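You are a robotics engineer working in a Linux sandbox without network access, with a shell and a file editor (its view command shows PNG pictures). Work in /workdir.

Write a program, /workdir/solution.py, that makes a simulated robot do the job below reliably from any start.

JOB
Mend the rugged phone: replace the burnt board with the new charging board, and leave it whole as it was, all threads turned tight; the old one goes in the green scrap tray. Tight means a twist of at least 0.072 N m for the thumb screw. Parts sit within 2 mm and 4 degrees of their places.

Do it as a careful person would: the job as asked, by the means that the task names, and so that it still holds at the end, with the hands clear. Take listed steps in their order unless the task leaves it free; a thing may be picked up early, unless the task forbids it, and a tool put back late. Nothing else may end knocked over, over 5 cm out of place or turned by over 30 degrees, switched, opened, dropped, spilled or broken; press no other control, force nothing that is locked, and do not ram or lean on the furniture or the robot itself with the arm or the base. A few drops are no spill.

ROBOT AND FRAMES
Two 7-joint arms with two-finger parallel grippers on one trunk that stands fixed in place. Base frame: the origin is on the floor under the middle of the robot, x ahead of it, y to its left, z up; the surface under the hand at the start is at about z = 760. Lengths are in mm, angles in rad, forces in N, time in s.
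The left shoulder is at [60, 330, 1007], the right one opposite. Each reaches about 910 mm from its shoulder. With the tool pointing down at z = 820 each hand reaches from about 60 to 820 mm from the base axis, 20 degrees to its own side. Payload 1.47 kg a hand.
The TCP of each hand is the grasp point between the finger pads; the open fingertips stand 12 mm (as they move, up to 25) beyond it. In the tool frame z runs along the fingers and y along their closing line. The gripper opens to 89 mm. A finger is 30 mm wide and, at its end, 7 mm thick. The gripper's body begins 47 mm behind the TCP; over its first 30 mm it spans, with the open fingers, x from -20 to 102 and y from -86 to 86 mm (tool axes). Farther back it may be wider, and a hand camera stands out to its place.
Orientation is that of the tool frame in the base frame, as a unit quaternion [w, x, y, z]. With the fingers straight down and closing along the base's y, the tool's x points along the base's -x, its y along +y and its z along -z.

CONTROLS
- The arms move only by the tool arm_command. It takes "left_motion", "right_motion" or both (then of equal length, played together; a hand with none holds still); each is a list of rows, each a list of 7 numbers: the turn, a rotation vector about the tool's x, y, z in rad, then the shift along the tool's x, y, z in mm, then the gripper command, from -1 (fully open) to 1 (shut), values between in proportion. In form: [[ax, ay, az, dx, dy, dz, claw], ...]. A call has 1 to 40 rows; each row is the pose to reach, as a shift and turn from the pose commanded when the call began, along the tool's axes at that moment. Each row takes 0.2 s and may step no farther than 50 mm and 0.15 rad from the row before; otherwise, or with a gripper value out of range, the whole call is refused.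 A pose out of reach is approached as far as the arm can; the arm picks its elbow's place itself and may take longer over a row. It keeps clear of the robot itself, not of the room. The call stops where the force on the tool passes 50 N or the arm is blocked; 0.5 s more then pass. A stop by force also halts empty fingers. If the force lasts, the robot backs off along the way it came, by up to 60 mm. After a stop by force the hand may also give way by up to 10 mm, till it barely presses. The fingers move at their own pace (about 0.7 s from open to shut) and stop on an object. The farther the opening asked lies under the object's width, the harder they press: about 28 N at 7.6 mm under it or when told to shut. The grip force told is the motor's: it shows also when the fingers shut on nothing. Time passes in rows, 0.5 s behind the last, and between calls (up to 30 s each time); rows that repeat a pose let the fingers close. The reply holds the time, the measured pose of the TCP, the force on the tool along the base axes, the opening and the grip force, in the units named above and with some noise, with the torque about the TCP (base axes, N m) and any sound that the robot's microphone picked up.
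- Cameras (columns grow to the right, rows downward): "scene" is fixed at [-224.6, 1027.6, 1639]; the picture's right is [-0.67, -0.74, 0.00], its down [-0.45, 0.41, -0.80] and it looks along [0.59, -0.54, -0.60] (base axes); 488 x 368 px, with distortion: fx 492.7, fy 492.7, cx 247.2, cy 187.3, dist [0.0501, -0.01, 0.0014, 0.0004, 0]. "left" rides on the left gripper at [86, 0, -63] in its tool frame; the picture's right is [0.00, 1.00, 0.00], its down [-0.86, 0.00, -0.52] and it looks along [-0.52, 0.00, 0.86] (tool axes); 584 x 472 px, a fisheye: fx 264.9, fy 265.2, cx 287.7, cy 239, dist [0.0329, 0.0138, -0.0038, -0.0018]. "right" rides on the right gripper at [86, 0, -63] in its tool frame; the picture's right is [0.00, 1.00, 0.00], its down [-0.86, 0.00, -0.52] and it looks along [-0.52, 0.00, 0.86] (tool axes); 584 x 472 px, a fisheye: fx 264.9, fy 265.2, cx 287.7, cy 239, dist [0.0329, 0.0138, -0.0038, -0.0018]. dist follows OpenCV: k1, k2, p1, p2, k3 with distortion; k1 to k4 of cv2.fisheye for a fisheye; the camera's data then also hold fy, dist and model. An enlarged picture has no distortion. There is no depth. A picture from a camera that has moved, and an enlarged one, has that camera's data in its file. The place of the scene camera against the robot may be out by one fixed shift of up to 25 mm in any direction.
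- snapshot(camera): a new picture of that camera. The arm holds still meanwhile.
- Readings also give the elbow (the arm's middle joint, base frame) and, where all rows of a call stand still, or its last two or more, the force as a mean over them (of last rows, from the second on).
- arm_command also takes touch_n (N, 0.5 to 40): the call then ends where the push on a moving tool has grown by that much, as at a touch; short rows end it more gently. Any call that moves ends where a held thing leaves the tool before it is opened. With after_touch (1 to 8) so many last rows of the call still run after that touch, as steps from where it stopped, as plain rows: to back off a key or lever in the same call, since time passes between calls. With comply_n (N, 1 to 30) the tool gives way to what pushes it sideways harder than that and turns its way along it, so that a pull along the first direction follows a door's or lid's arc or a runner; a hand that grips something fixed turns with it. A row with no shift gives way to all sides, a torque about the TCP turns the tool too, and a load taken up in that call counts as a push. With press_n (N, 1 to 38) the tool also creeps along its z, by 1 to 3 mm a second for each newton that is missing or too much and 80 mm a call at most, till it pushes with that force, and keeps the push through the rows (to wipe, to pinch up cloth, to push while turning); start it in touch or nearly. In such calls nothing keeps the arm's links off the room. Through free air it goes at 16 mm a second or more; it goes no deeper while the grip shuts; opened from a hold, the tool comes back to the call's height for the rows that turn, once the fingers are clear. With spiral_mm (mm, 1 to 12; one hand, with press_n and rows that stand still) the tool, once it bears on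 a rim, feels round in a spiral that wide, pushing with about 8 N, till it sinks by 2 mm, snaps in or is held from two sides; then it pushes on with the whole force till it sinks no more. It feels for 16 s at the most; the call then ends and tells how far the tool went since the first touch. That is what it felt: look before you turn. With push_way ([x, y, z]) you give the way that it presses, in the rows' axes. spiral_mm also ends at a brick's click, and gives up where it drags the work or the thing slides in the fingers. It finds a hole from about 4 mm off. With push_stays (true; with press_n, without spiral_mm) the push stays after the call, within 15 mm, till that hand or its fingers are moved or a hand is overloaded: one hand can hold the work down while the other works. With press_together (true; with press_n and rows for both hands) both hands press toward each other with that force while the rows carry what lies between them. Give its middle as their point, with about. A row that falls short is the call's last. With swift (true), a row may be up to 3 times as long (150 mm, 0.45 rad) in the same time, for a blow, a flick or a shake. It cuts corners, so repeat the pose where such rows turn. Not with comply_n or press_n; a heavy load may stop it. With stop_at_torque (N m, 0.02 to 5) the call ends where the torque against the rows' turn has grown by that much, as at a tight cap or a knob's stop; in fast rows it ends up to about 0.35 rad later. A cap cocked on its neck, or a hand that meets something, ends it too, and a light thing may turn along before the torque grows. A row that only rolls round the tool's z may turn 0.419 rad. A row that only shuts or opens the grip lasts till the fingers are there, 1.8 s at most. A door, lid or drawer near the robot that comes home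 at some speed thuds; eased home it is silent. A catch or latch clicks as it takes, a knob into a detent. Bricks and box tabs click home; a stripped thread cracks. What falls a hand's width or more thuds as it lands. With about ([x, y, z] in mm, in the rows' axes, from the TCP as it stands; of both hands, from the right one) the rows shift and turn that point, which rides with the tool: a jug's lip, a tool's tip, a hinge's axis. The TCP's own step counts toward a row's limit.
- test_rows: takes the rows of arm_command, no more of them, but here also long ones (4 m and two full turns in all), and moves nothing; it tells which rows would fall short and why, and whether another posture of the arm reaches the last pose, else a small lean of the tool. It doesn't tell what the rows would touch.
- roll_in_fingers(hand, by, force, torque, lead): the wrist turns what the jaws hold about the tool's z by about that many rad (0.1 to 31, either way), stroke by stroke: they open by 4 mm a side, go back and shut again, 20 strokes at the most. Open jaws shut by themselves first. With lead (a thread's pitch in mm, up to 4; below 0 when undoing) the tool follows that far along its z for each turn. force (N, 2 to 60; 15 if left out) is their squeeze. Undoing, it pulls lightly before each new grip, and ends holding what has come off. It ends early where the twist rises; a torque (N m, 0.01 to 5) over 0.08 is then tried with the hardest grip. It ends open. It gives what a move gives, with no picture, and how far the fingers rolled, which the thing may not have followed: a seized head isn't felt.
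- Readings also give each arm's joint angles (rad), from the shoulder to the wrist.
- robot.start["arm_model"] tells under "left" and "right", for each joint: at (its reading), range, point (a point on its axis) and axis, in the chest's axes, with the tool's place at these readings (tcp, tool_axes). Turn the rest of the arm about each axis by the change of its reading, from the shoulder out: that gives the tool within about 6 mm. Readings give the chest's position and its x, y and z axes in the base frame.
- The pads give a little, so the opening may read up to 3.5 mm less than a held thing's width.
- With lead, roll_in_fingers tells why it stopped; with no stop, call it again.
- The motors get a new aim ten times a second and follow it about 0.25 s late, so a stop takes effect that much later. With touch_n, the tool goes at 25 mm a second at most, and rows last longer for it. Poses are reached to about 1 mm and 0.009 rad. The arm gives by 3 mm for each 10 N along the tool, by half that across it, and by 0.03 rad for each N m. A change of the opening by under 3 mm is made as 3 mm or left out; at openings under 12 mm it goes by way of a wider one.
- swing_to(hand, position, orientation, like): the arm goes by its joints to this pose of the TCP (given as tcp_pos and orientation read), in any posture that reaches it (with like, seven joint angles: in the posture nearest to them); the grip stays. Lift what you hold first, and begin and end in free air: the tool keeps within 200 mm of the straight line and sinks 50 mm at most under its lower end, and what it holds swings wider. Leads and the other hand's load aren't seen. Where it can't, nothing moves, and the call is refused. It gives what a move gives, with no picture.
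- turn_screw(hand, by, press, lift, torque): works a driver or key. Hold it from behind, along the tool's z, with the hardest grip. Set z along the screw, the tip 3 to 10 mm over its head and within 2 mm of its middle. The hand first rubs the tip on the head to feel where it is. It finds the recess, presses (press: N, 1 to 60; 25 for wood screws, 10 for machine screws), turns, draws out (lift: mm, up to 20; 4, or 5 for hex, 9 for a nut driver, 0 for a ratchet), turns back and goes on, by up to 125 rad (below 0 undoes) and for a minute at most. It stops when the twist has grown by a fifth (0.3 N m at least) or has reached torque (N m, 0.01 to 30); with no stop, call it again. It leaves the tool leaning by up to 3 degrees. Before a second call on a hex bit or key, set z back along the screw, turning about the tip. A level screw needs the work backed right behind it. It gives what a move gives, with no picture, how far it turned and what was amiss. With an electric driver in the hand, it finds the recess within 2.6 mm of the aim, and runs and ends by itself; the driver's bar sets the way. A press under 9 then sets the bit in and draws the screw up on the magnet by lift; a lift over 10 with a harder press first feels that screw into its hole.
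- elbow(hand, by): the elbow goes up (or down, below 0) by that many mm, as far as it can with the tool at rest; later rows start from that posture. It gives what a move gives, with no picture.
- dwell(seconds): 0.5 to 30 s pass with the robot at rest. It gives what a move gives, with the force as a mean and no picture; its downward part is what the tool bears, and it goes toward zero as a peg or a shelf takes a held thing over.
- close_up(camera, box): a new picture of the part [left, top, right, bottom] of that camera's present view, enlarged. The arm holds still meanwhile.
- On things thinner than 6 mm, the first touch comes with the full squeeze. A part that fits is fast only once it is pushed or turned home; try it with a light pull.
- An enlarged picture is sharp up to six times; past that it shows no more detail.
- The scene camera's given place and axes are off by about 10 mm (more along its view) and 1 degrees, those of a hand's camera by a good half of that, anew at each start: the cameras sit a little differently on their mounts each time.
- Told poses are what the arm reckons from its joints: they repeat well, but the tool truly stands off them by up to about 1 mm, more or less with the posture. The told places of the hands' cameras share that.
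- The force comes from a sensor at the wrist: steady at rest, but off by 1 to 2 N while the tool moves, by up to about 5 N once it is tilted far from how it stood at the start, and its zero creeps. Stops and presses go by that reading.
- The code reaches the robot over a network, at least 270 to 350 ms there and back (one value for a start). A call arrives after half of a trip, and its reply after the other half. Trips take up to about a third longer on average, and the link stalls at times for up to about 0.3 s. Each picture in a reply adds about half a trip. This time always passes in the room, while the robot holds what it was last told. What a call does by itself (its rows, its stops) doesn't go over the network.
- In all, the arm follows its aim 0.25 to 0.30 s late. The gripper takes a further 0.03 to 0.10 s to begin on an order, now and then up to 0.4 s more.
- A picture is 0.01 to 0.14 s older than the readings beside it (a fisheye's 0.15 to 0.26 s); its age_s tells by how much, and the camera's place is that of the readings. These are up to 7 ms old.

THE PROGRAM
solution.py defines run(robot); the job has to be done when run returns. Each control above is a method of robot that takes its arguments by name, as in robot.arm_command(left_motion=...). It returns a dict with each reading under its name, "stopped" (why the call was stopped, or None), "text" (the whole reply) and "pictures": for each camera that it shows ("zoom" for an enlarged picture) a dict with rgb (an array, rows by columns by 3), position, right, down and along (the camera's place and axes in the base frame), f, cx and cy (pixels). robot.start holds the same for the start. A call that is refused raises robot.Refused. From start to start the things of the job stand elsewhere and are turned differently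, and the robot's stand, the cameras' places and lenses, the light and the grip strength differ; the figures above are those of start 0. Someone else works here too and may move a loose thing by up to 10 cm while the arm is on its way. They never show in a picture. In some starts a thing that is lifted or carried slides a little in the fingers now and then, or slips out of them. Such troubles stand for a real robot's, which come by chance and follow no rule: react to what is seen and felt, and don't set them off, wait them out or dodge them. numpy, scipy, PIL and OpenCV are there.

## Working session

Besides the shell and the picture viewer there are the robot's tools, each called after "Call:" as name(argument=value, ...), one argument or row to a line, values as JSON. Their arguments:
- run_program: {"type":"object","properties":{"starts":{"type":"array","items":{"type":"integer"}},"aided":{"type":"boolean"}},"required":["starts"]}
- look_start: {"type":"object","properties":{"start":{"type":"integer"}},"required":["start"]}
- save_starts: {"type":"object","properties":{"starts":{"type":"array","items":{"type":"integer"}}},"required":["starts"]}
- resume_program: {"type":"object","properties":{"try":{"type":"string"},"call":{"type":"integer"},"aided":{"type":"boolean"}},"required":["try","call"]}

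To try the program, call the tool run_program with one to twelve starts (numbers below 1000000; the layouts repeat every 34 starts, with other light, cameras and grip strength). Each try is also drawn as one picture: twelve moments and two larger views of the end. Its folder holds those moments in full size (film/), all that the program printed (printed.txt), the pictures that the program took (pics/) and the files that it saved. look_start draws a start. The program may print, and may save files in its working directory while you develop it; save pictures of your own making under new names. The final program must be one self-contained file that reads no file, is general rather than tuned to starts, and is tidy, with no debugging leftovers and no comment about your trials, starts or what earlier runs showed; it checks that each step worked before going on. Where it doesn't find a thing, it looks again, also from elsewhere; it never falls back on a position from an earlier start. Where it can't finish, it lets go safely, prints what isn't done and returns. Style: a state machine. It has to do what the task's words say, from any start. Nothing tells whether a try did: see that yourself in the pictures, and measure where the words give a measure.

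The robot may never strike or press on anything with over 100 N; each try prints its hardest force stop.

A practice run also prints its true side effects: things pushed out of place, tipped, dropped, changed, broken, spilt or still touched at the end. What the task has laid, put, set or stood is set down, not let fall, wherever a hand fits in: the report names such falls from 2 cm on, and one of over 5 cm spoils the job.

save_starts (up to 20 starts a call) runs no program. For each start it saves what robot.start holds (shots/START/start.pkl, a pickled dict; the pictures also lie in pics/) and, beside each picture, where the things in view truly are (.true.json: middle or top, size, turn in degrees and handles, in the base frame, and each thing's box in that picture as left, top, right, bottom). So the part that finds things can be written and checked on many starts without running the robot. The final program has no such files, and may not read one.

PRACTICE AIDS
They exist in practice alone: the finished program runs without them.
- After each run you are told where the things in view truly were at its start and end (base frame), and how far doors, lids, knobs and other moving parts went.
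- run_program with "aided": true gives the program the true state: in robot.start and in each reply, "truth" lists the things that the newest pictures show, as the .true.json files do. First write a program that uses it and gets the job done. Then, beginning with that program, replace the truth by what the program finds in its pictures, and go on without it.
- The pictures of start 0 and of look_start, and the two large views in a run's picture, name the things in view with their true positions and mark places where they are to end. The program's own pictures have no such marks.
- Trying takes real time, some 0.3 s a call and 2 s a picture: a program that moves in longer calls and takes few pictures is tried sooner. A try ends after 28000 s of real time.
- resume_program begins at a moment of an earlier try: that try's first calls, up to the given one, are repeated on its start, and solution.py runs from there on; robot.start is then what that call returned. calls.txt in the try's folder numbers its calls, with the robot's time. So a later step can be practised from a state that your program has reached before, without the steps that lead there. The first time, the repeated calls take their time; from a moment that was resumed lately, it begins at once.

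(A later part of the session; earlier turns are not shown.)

View /workdir/runs/tmp/m192.png

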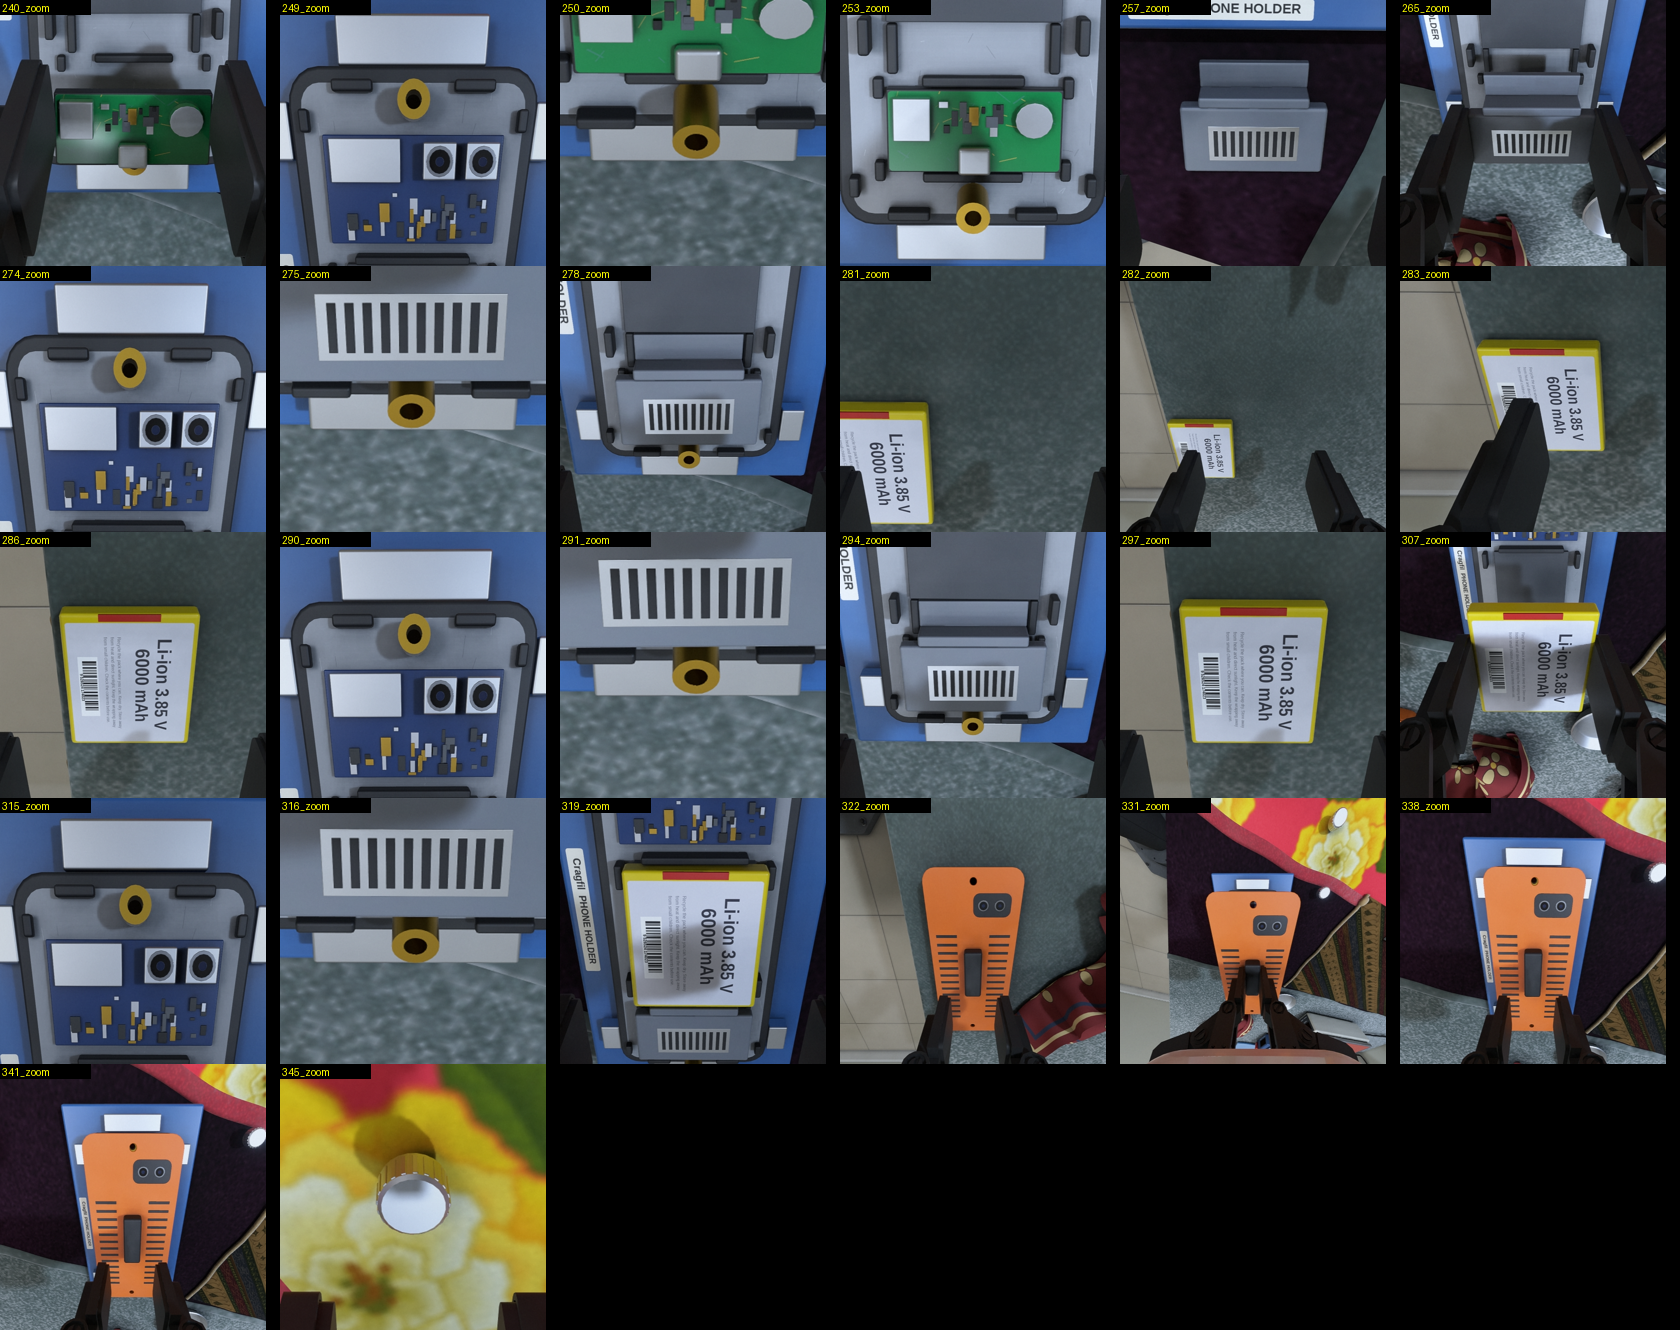

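View /workdir/runs/tmp/m193a.png

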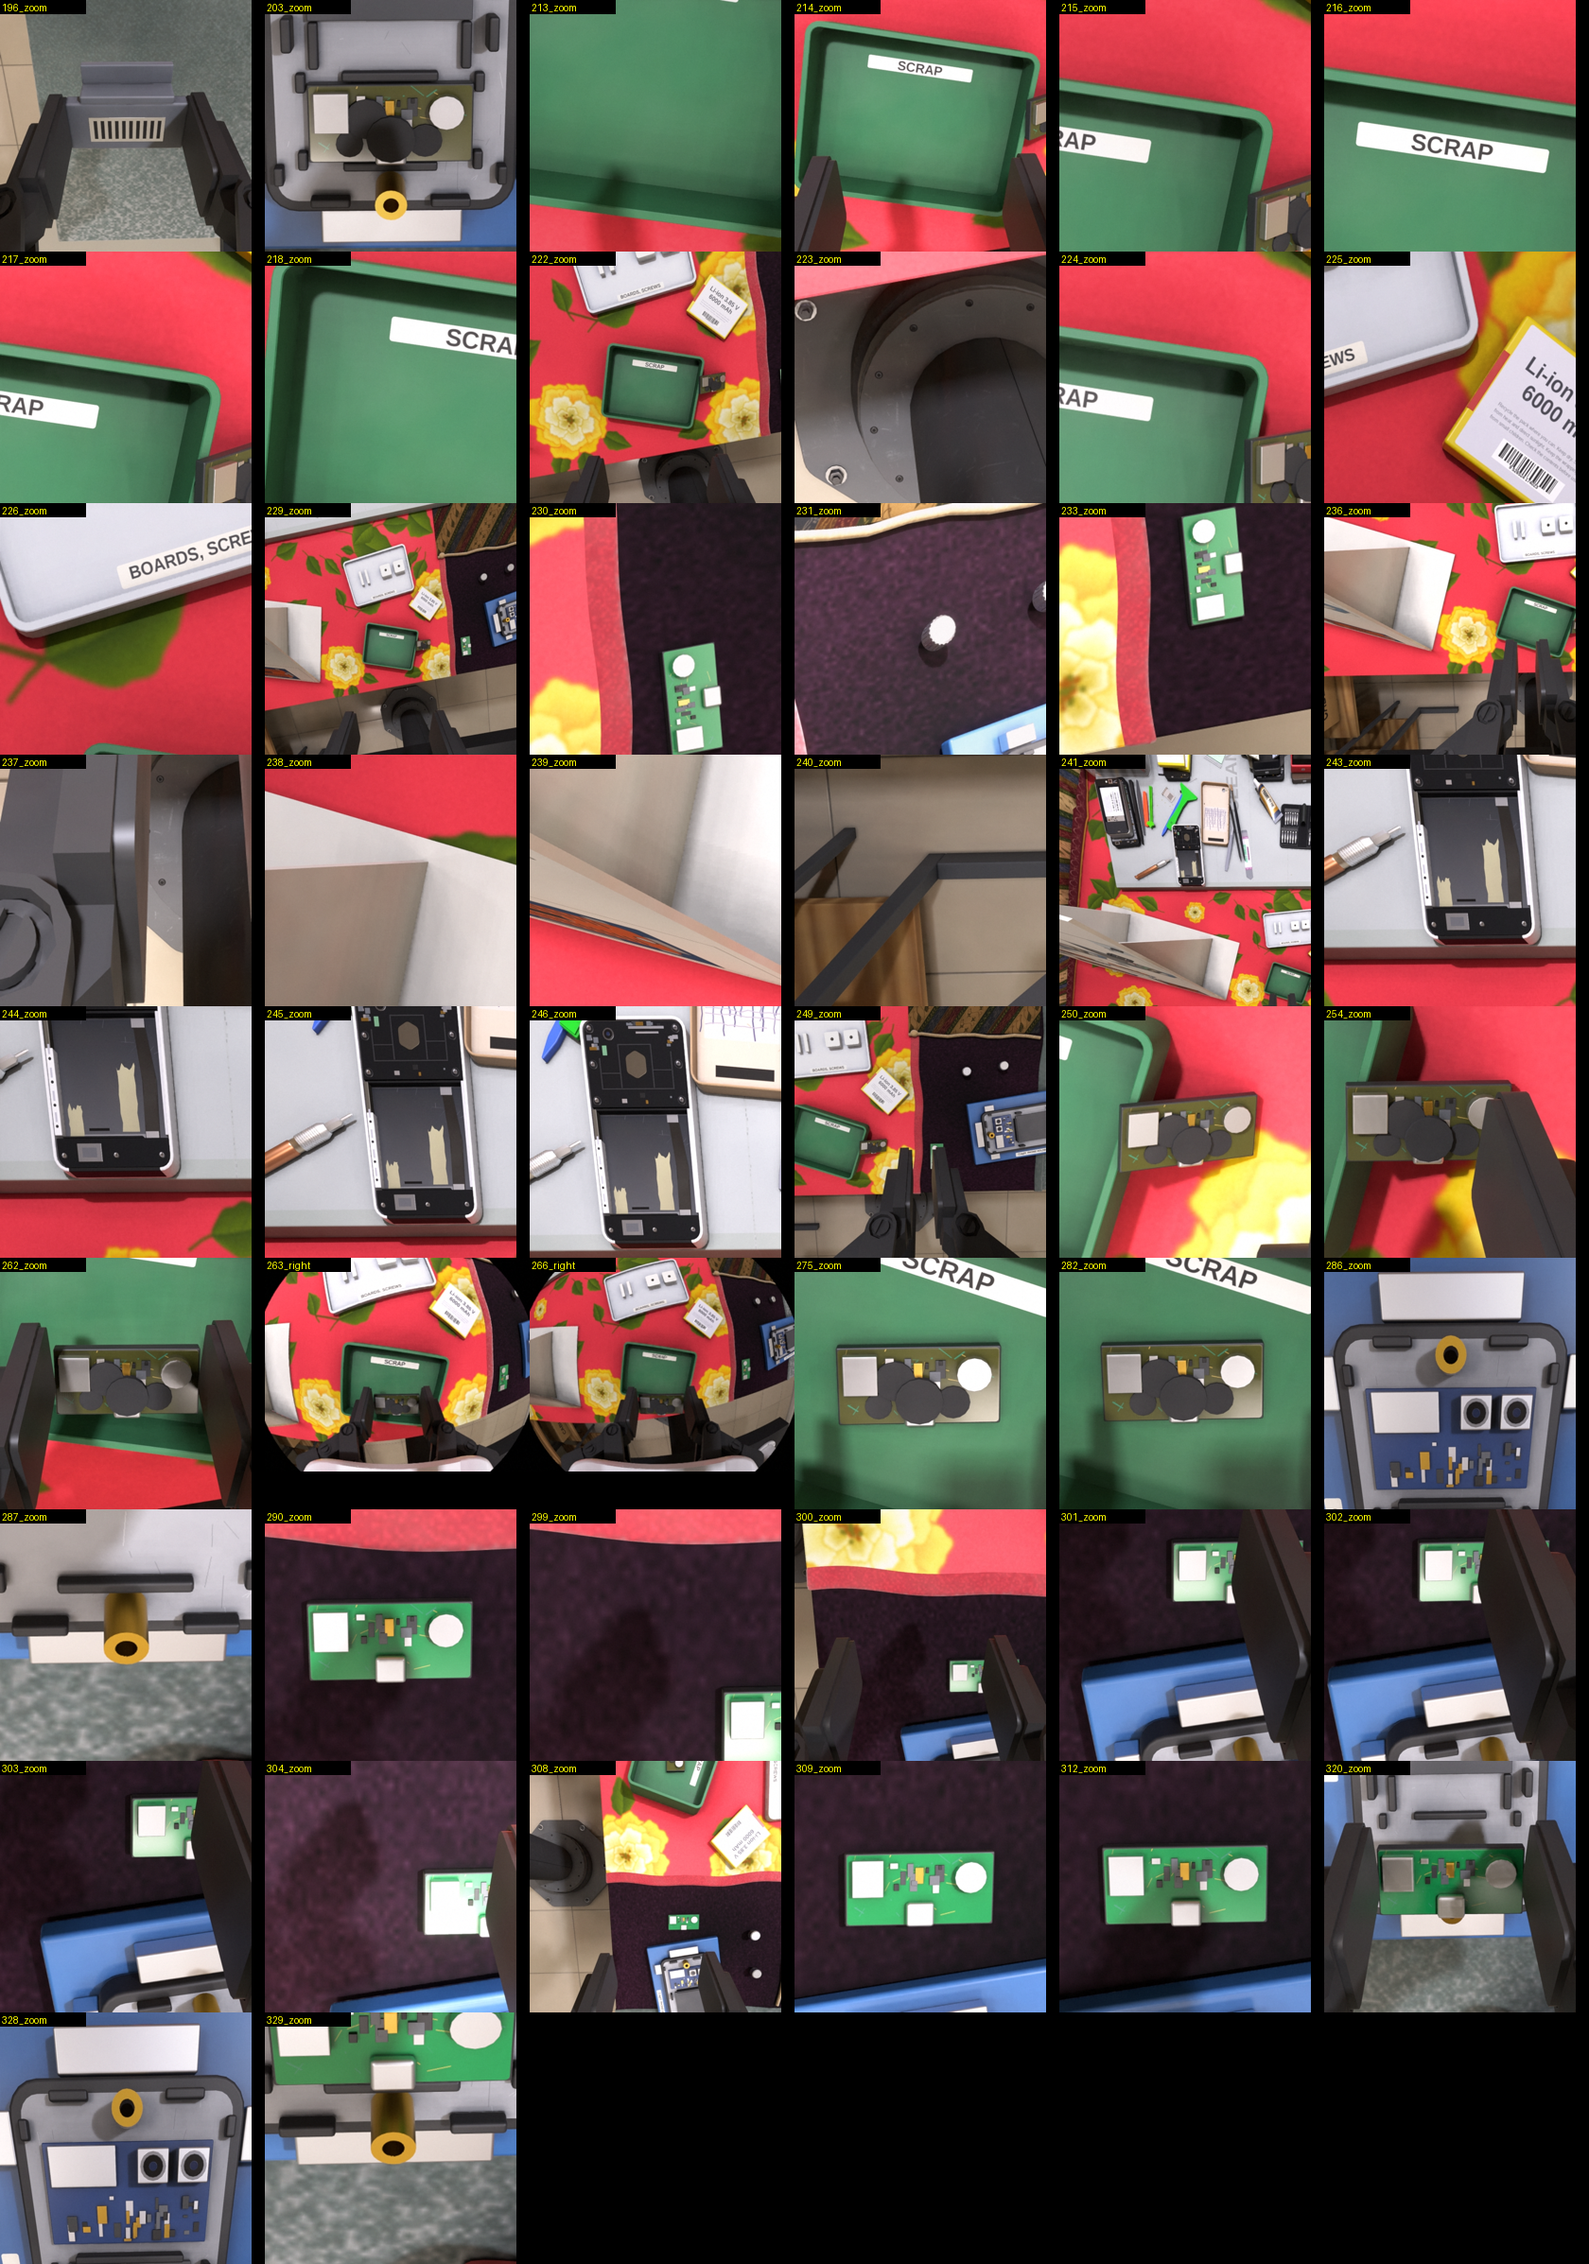

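View /workdir/runs/tmp/m193b.png

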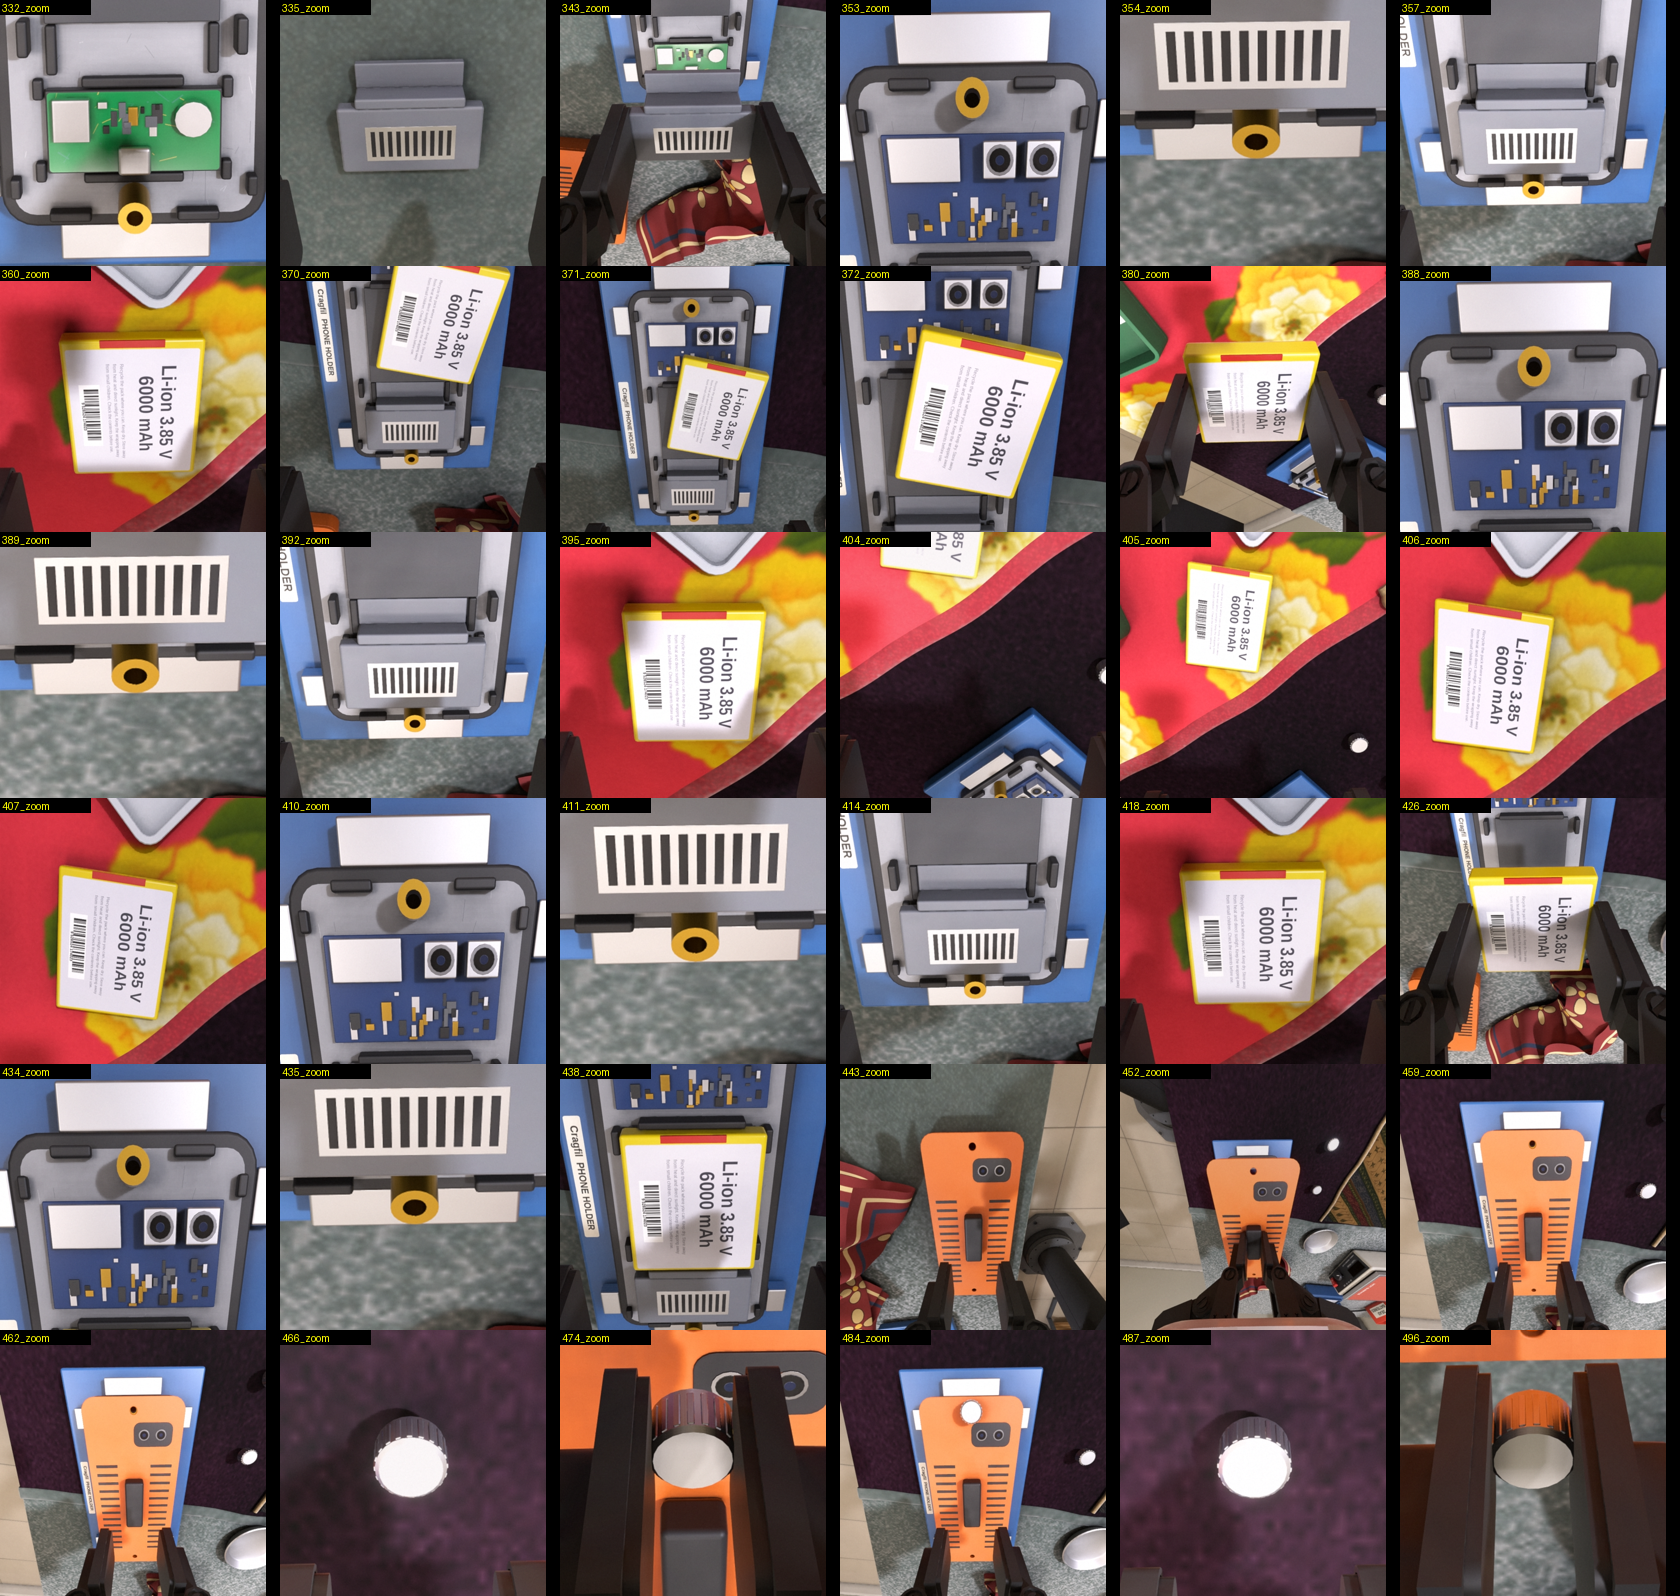

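```bash
cd /workdir; cmp solution.py solution_045.py && cmp solution.py runs/047_start198/solution.py && echo "same file as tried"; python3 -m py_compile solution.py && echo compiles; grep -nE "^(import|from) " solution.py; echo ---; grep -nEi "truth|pickle|open\(|imwrite|\.save\(|debug|trial|TODO|start [0-9]|earlier run|sleep|aided" solution.py; echo ---; grep -n "print(" solution.py; echo ---; python3 lint.py | grep -v UNUSED | head; sed -n 1,30p solution.py; tail -75 solution.py; echo ---; cat runs/04[567]_start*/printed.txt | sed 's/^While [^:]*: //' | sort | uniq -c | sort -rn; grep -l "slipped" runs/04[567]_start*/printed.txt | wc -l
```

```text
same file as tried
compiles
7:from collections import Counter, namedtuple
8:from enum import Enum
9:from itertools import combinations, product
11:import cv2
12:import numpy as np
13:from scipy import ndimage
14:from scipy.optimize import least_squares
15:from scipy.spatial.transform import Rotation
---
418:            trial = pose.nudged(x * doubt)
419:            return np.concatenate([robust(e.misses(trial), 0.25 * reach) for e in edges] + [x])
438:        mount, trial = unpack(x)
439:        return np.concatenate([((view.told @ mount).inv()(trial(pattern.points[::12])) - target).ravel()
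443:        mount, trial = unpack(x)
444:        return np.concatenate([robust(e.misses(trial, e.view.told @ mount), 0.4) for e in edges] + [x])
---
1163:                print(f"While {state.value}: {trouble}")
1170:        print("Not done: " + "; ".join(left_over) if left_over else "The phone is mended.")
1188:                    print(f"While withdrawing: {trouble}")
---
LOCAL best_fit doubt
LOCAL best_fit view
ATTR never read {'back_to'}
UNDEFINED set()
"""Replaces the burnt charging board of a rugged phone.

The left hand fetches the new board; the right hand opens the phone, swaps the boards and closes it again.
Every part is found in the hand cameras' pictures before it is taken and checked there after it is set down.
Lengths are in mm, angles in rad, forces in N.
"""
from collections import Counter, namedtuple
from enum import Enum
from itertools import combinations, product

import cv2
import numpy as np
from scipy import ndimage
from scipy.optimize import least_squares
from scipy.spatial.transform import Rotation


# ---------------------------------------------------------------- geometry

UP = np.array([0.0, 0.0, 1.0])
OPEN = 88.8


def tip_length(width):
    """How far the fingertips stand beyond the TCP at an opening."""
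    return float(np.interp(width, (0, 14, 26, 40, 56, 72, OPEN), (24.5, 25.3, 25.3, 24.3, 22.1, 18.2, 12.2)))


def rot(axis, angle):
    return Rotation.from_euler(axis, angle).as_matrix()
        others = [other for other in self.parts if other is not part and other.berth]
        taken, options = self.known_things(part) + [(other.berth, other.room) for other in others], []
        places, home = self.bench.points, self.phone.pose(part.seat.p)
        cost = 0.7 * sum(np.linalg.norm(places - end, axis=2) for end in (tool.p, home))
        cost += 0.9 * np.abs(places[..., 0] - self.bench.front - part.from_edge) + 2 * self.bench.clutter_from(home)
        for other in others:
            if self.parts.index(other) < self.parts.index(part):
                cost += peril(part, home, places, other, other.berth.p)
            else:
                cost += peril(other, self.phone.pose(other.seat.p), other.berth.p, part, places)
        for yaw in np.radians(np.arange(-180, 180, 22.5)):
            free, merit = self.bench.spots(part.room + 6, yaw, taken)
            goals = Pose(places[free], rot("z", yaw)) @ part.rest
            tools = (goals @ hold.inv(), goals @ part.grip.pose)
            usable = hand.reaches(tools[0].moved(60 * UP), 12) & self.right_reaches(goals, part.grip)
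            usable &= hand.turns_to(tools[0]) & self.right.turns_to(tools[1]) & (goals.p[:, 1] < self.tray.p[1])
            merit = (merit - cost)[free] - 40 * np.linalg.norm(tools[0].R - tool.R)
            if usable.any():
                best = np.argmax(np.where(usable, merit, -np.inf))
                options.append((merit[best], Pose(goals.p[best], goals.R)))
        if not options:
            raise Setback(f"there is no place for the {part.name}")
        return max(options, key=lambda option: option[0])

    def plan_berths(self):
        """Reserves a place for each part that comes out, giving first choice to the largest or to the last ones."""
        self.old_board.berth, plans = self.tray, []
        for order in ((self.shell, *self.screws, self.speaker, self.battery),
                      (self.speaker, self.battery, *self.screws, self.shell)):
            total = 0
            for part in order:
                part.berth = None
            for part in order:
                grasp = self.phone.pose @ part.seat @ part.grip.pose
                merit, part.berth = self.best_berth(self.right, part, grasp, part.grip.pose.inv())
                total += merit
            plans.append((total, {part: part.berth for part in order}))
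        for part, berth in max(plans, key=lambda plan: plan[0])[1].items():
            part.berth = berth

    def park(self, hand):
        goal = hand.load.berth = self.best_berth(hand, hand.load, hand.pose, hand.hold)[1]
        try:
            self.carry(hand, goal)
            self.remeasure_hold(hand)
            self.set_down(hand, goal @ hand.hold.inv(), goal)
        except Setback:
            if hand.load:
                self.bench.rule_out(goal.p)
            raise

    def set_down(self, hand, target, goal=None):
        """Lowers the held part onto the surface at a tool pose and lets go."""
        leeway = 4.5 + self.bench.refusals
        touched = hand.move(target.moved(8 * UP), pace=8, touch_n=4)
        hand.check_load()
        if not (touched or hand.sink(16, touch=3, pace=1.5)) or hand.pose.p[2] > target.p[2] + leeway:
            hand.rise(40)
            raise Setback(f"there is no level footing for the {hand.load.name}")
        self.release(hand, goal or hand.pose @ hand.hold)

    def let_down(self, hand):
        """Lowers the held part onto whatever is under it and lets go."""
        if not hand.sink(hand.pose.p[2] - TABLE, touch=4, pace=4):
            raise Setback(f"there is nothing under the {hand.load.name}")
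        self.release(hand, hand.pose @ hand.hold)

    def release(self, hand, place):
        hand.load.pose, hand.load = place, None
        hand.grip(hand.held_by.opening)
        hand.rise(52, pace=15)


def run(robot):
    Repair(robot).run()
---
     34 The phone is mended.
      8 the battery slipped out of the fingers
      4 there is no level footing for the battery
      2 the fingers missed the new board
      2 the fingers met something beside the battery
      1 the right hand did not get there (it fell short)
      1 the new board slipped out of the fingers
      1 the fingers missed the upper thumb screw
      1 the fingers missed the battery
      1 the fingers met something beside the new board
      1 the burnt board slipped out of the fingers
      1 the battery does not sit in its place
      1 the back shell slipped out of the fingers
7
```

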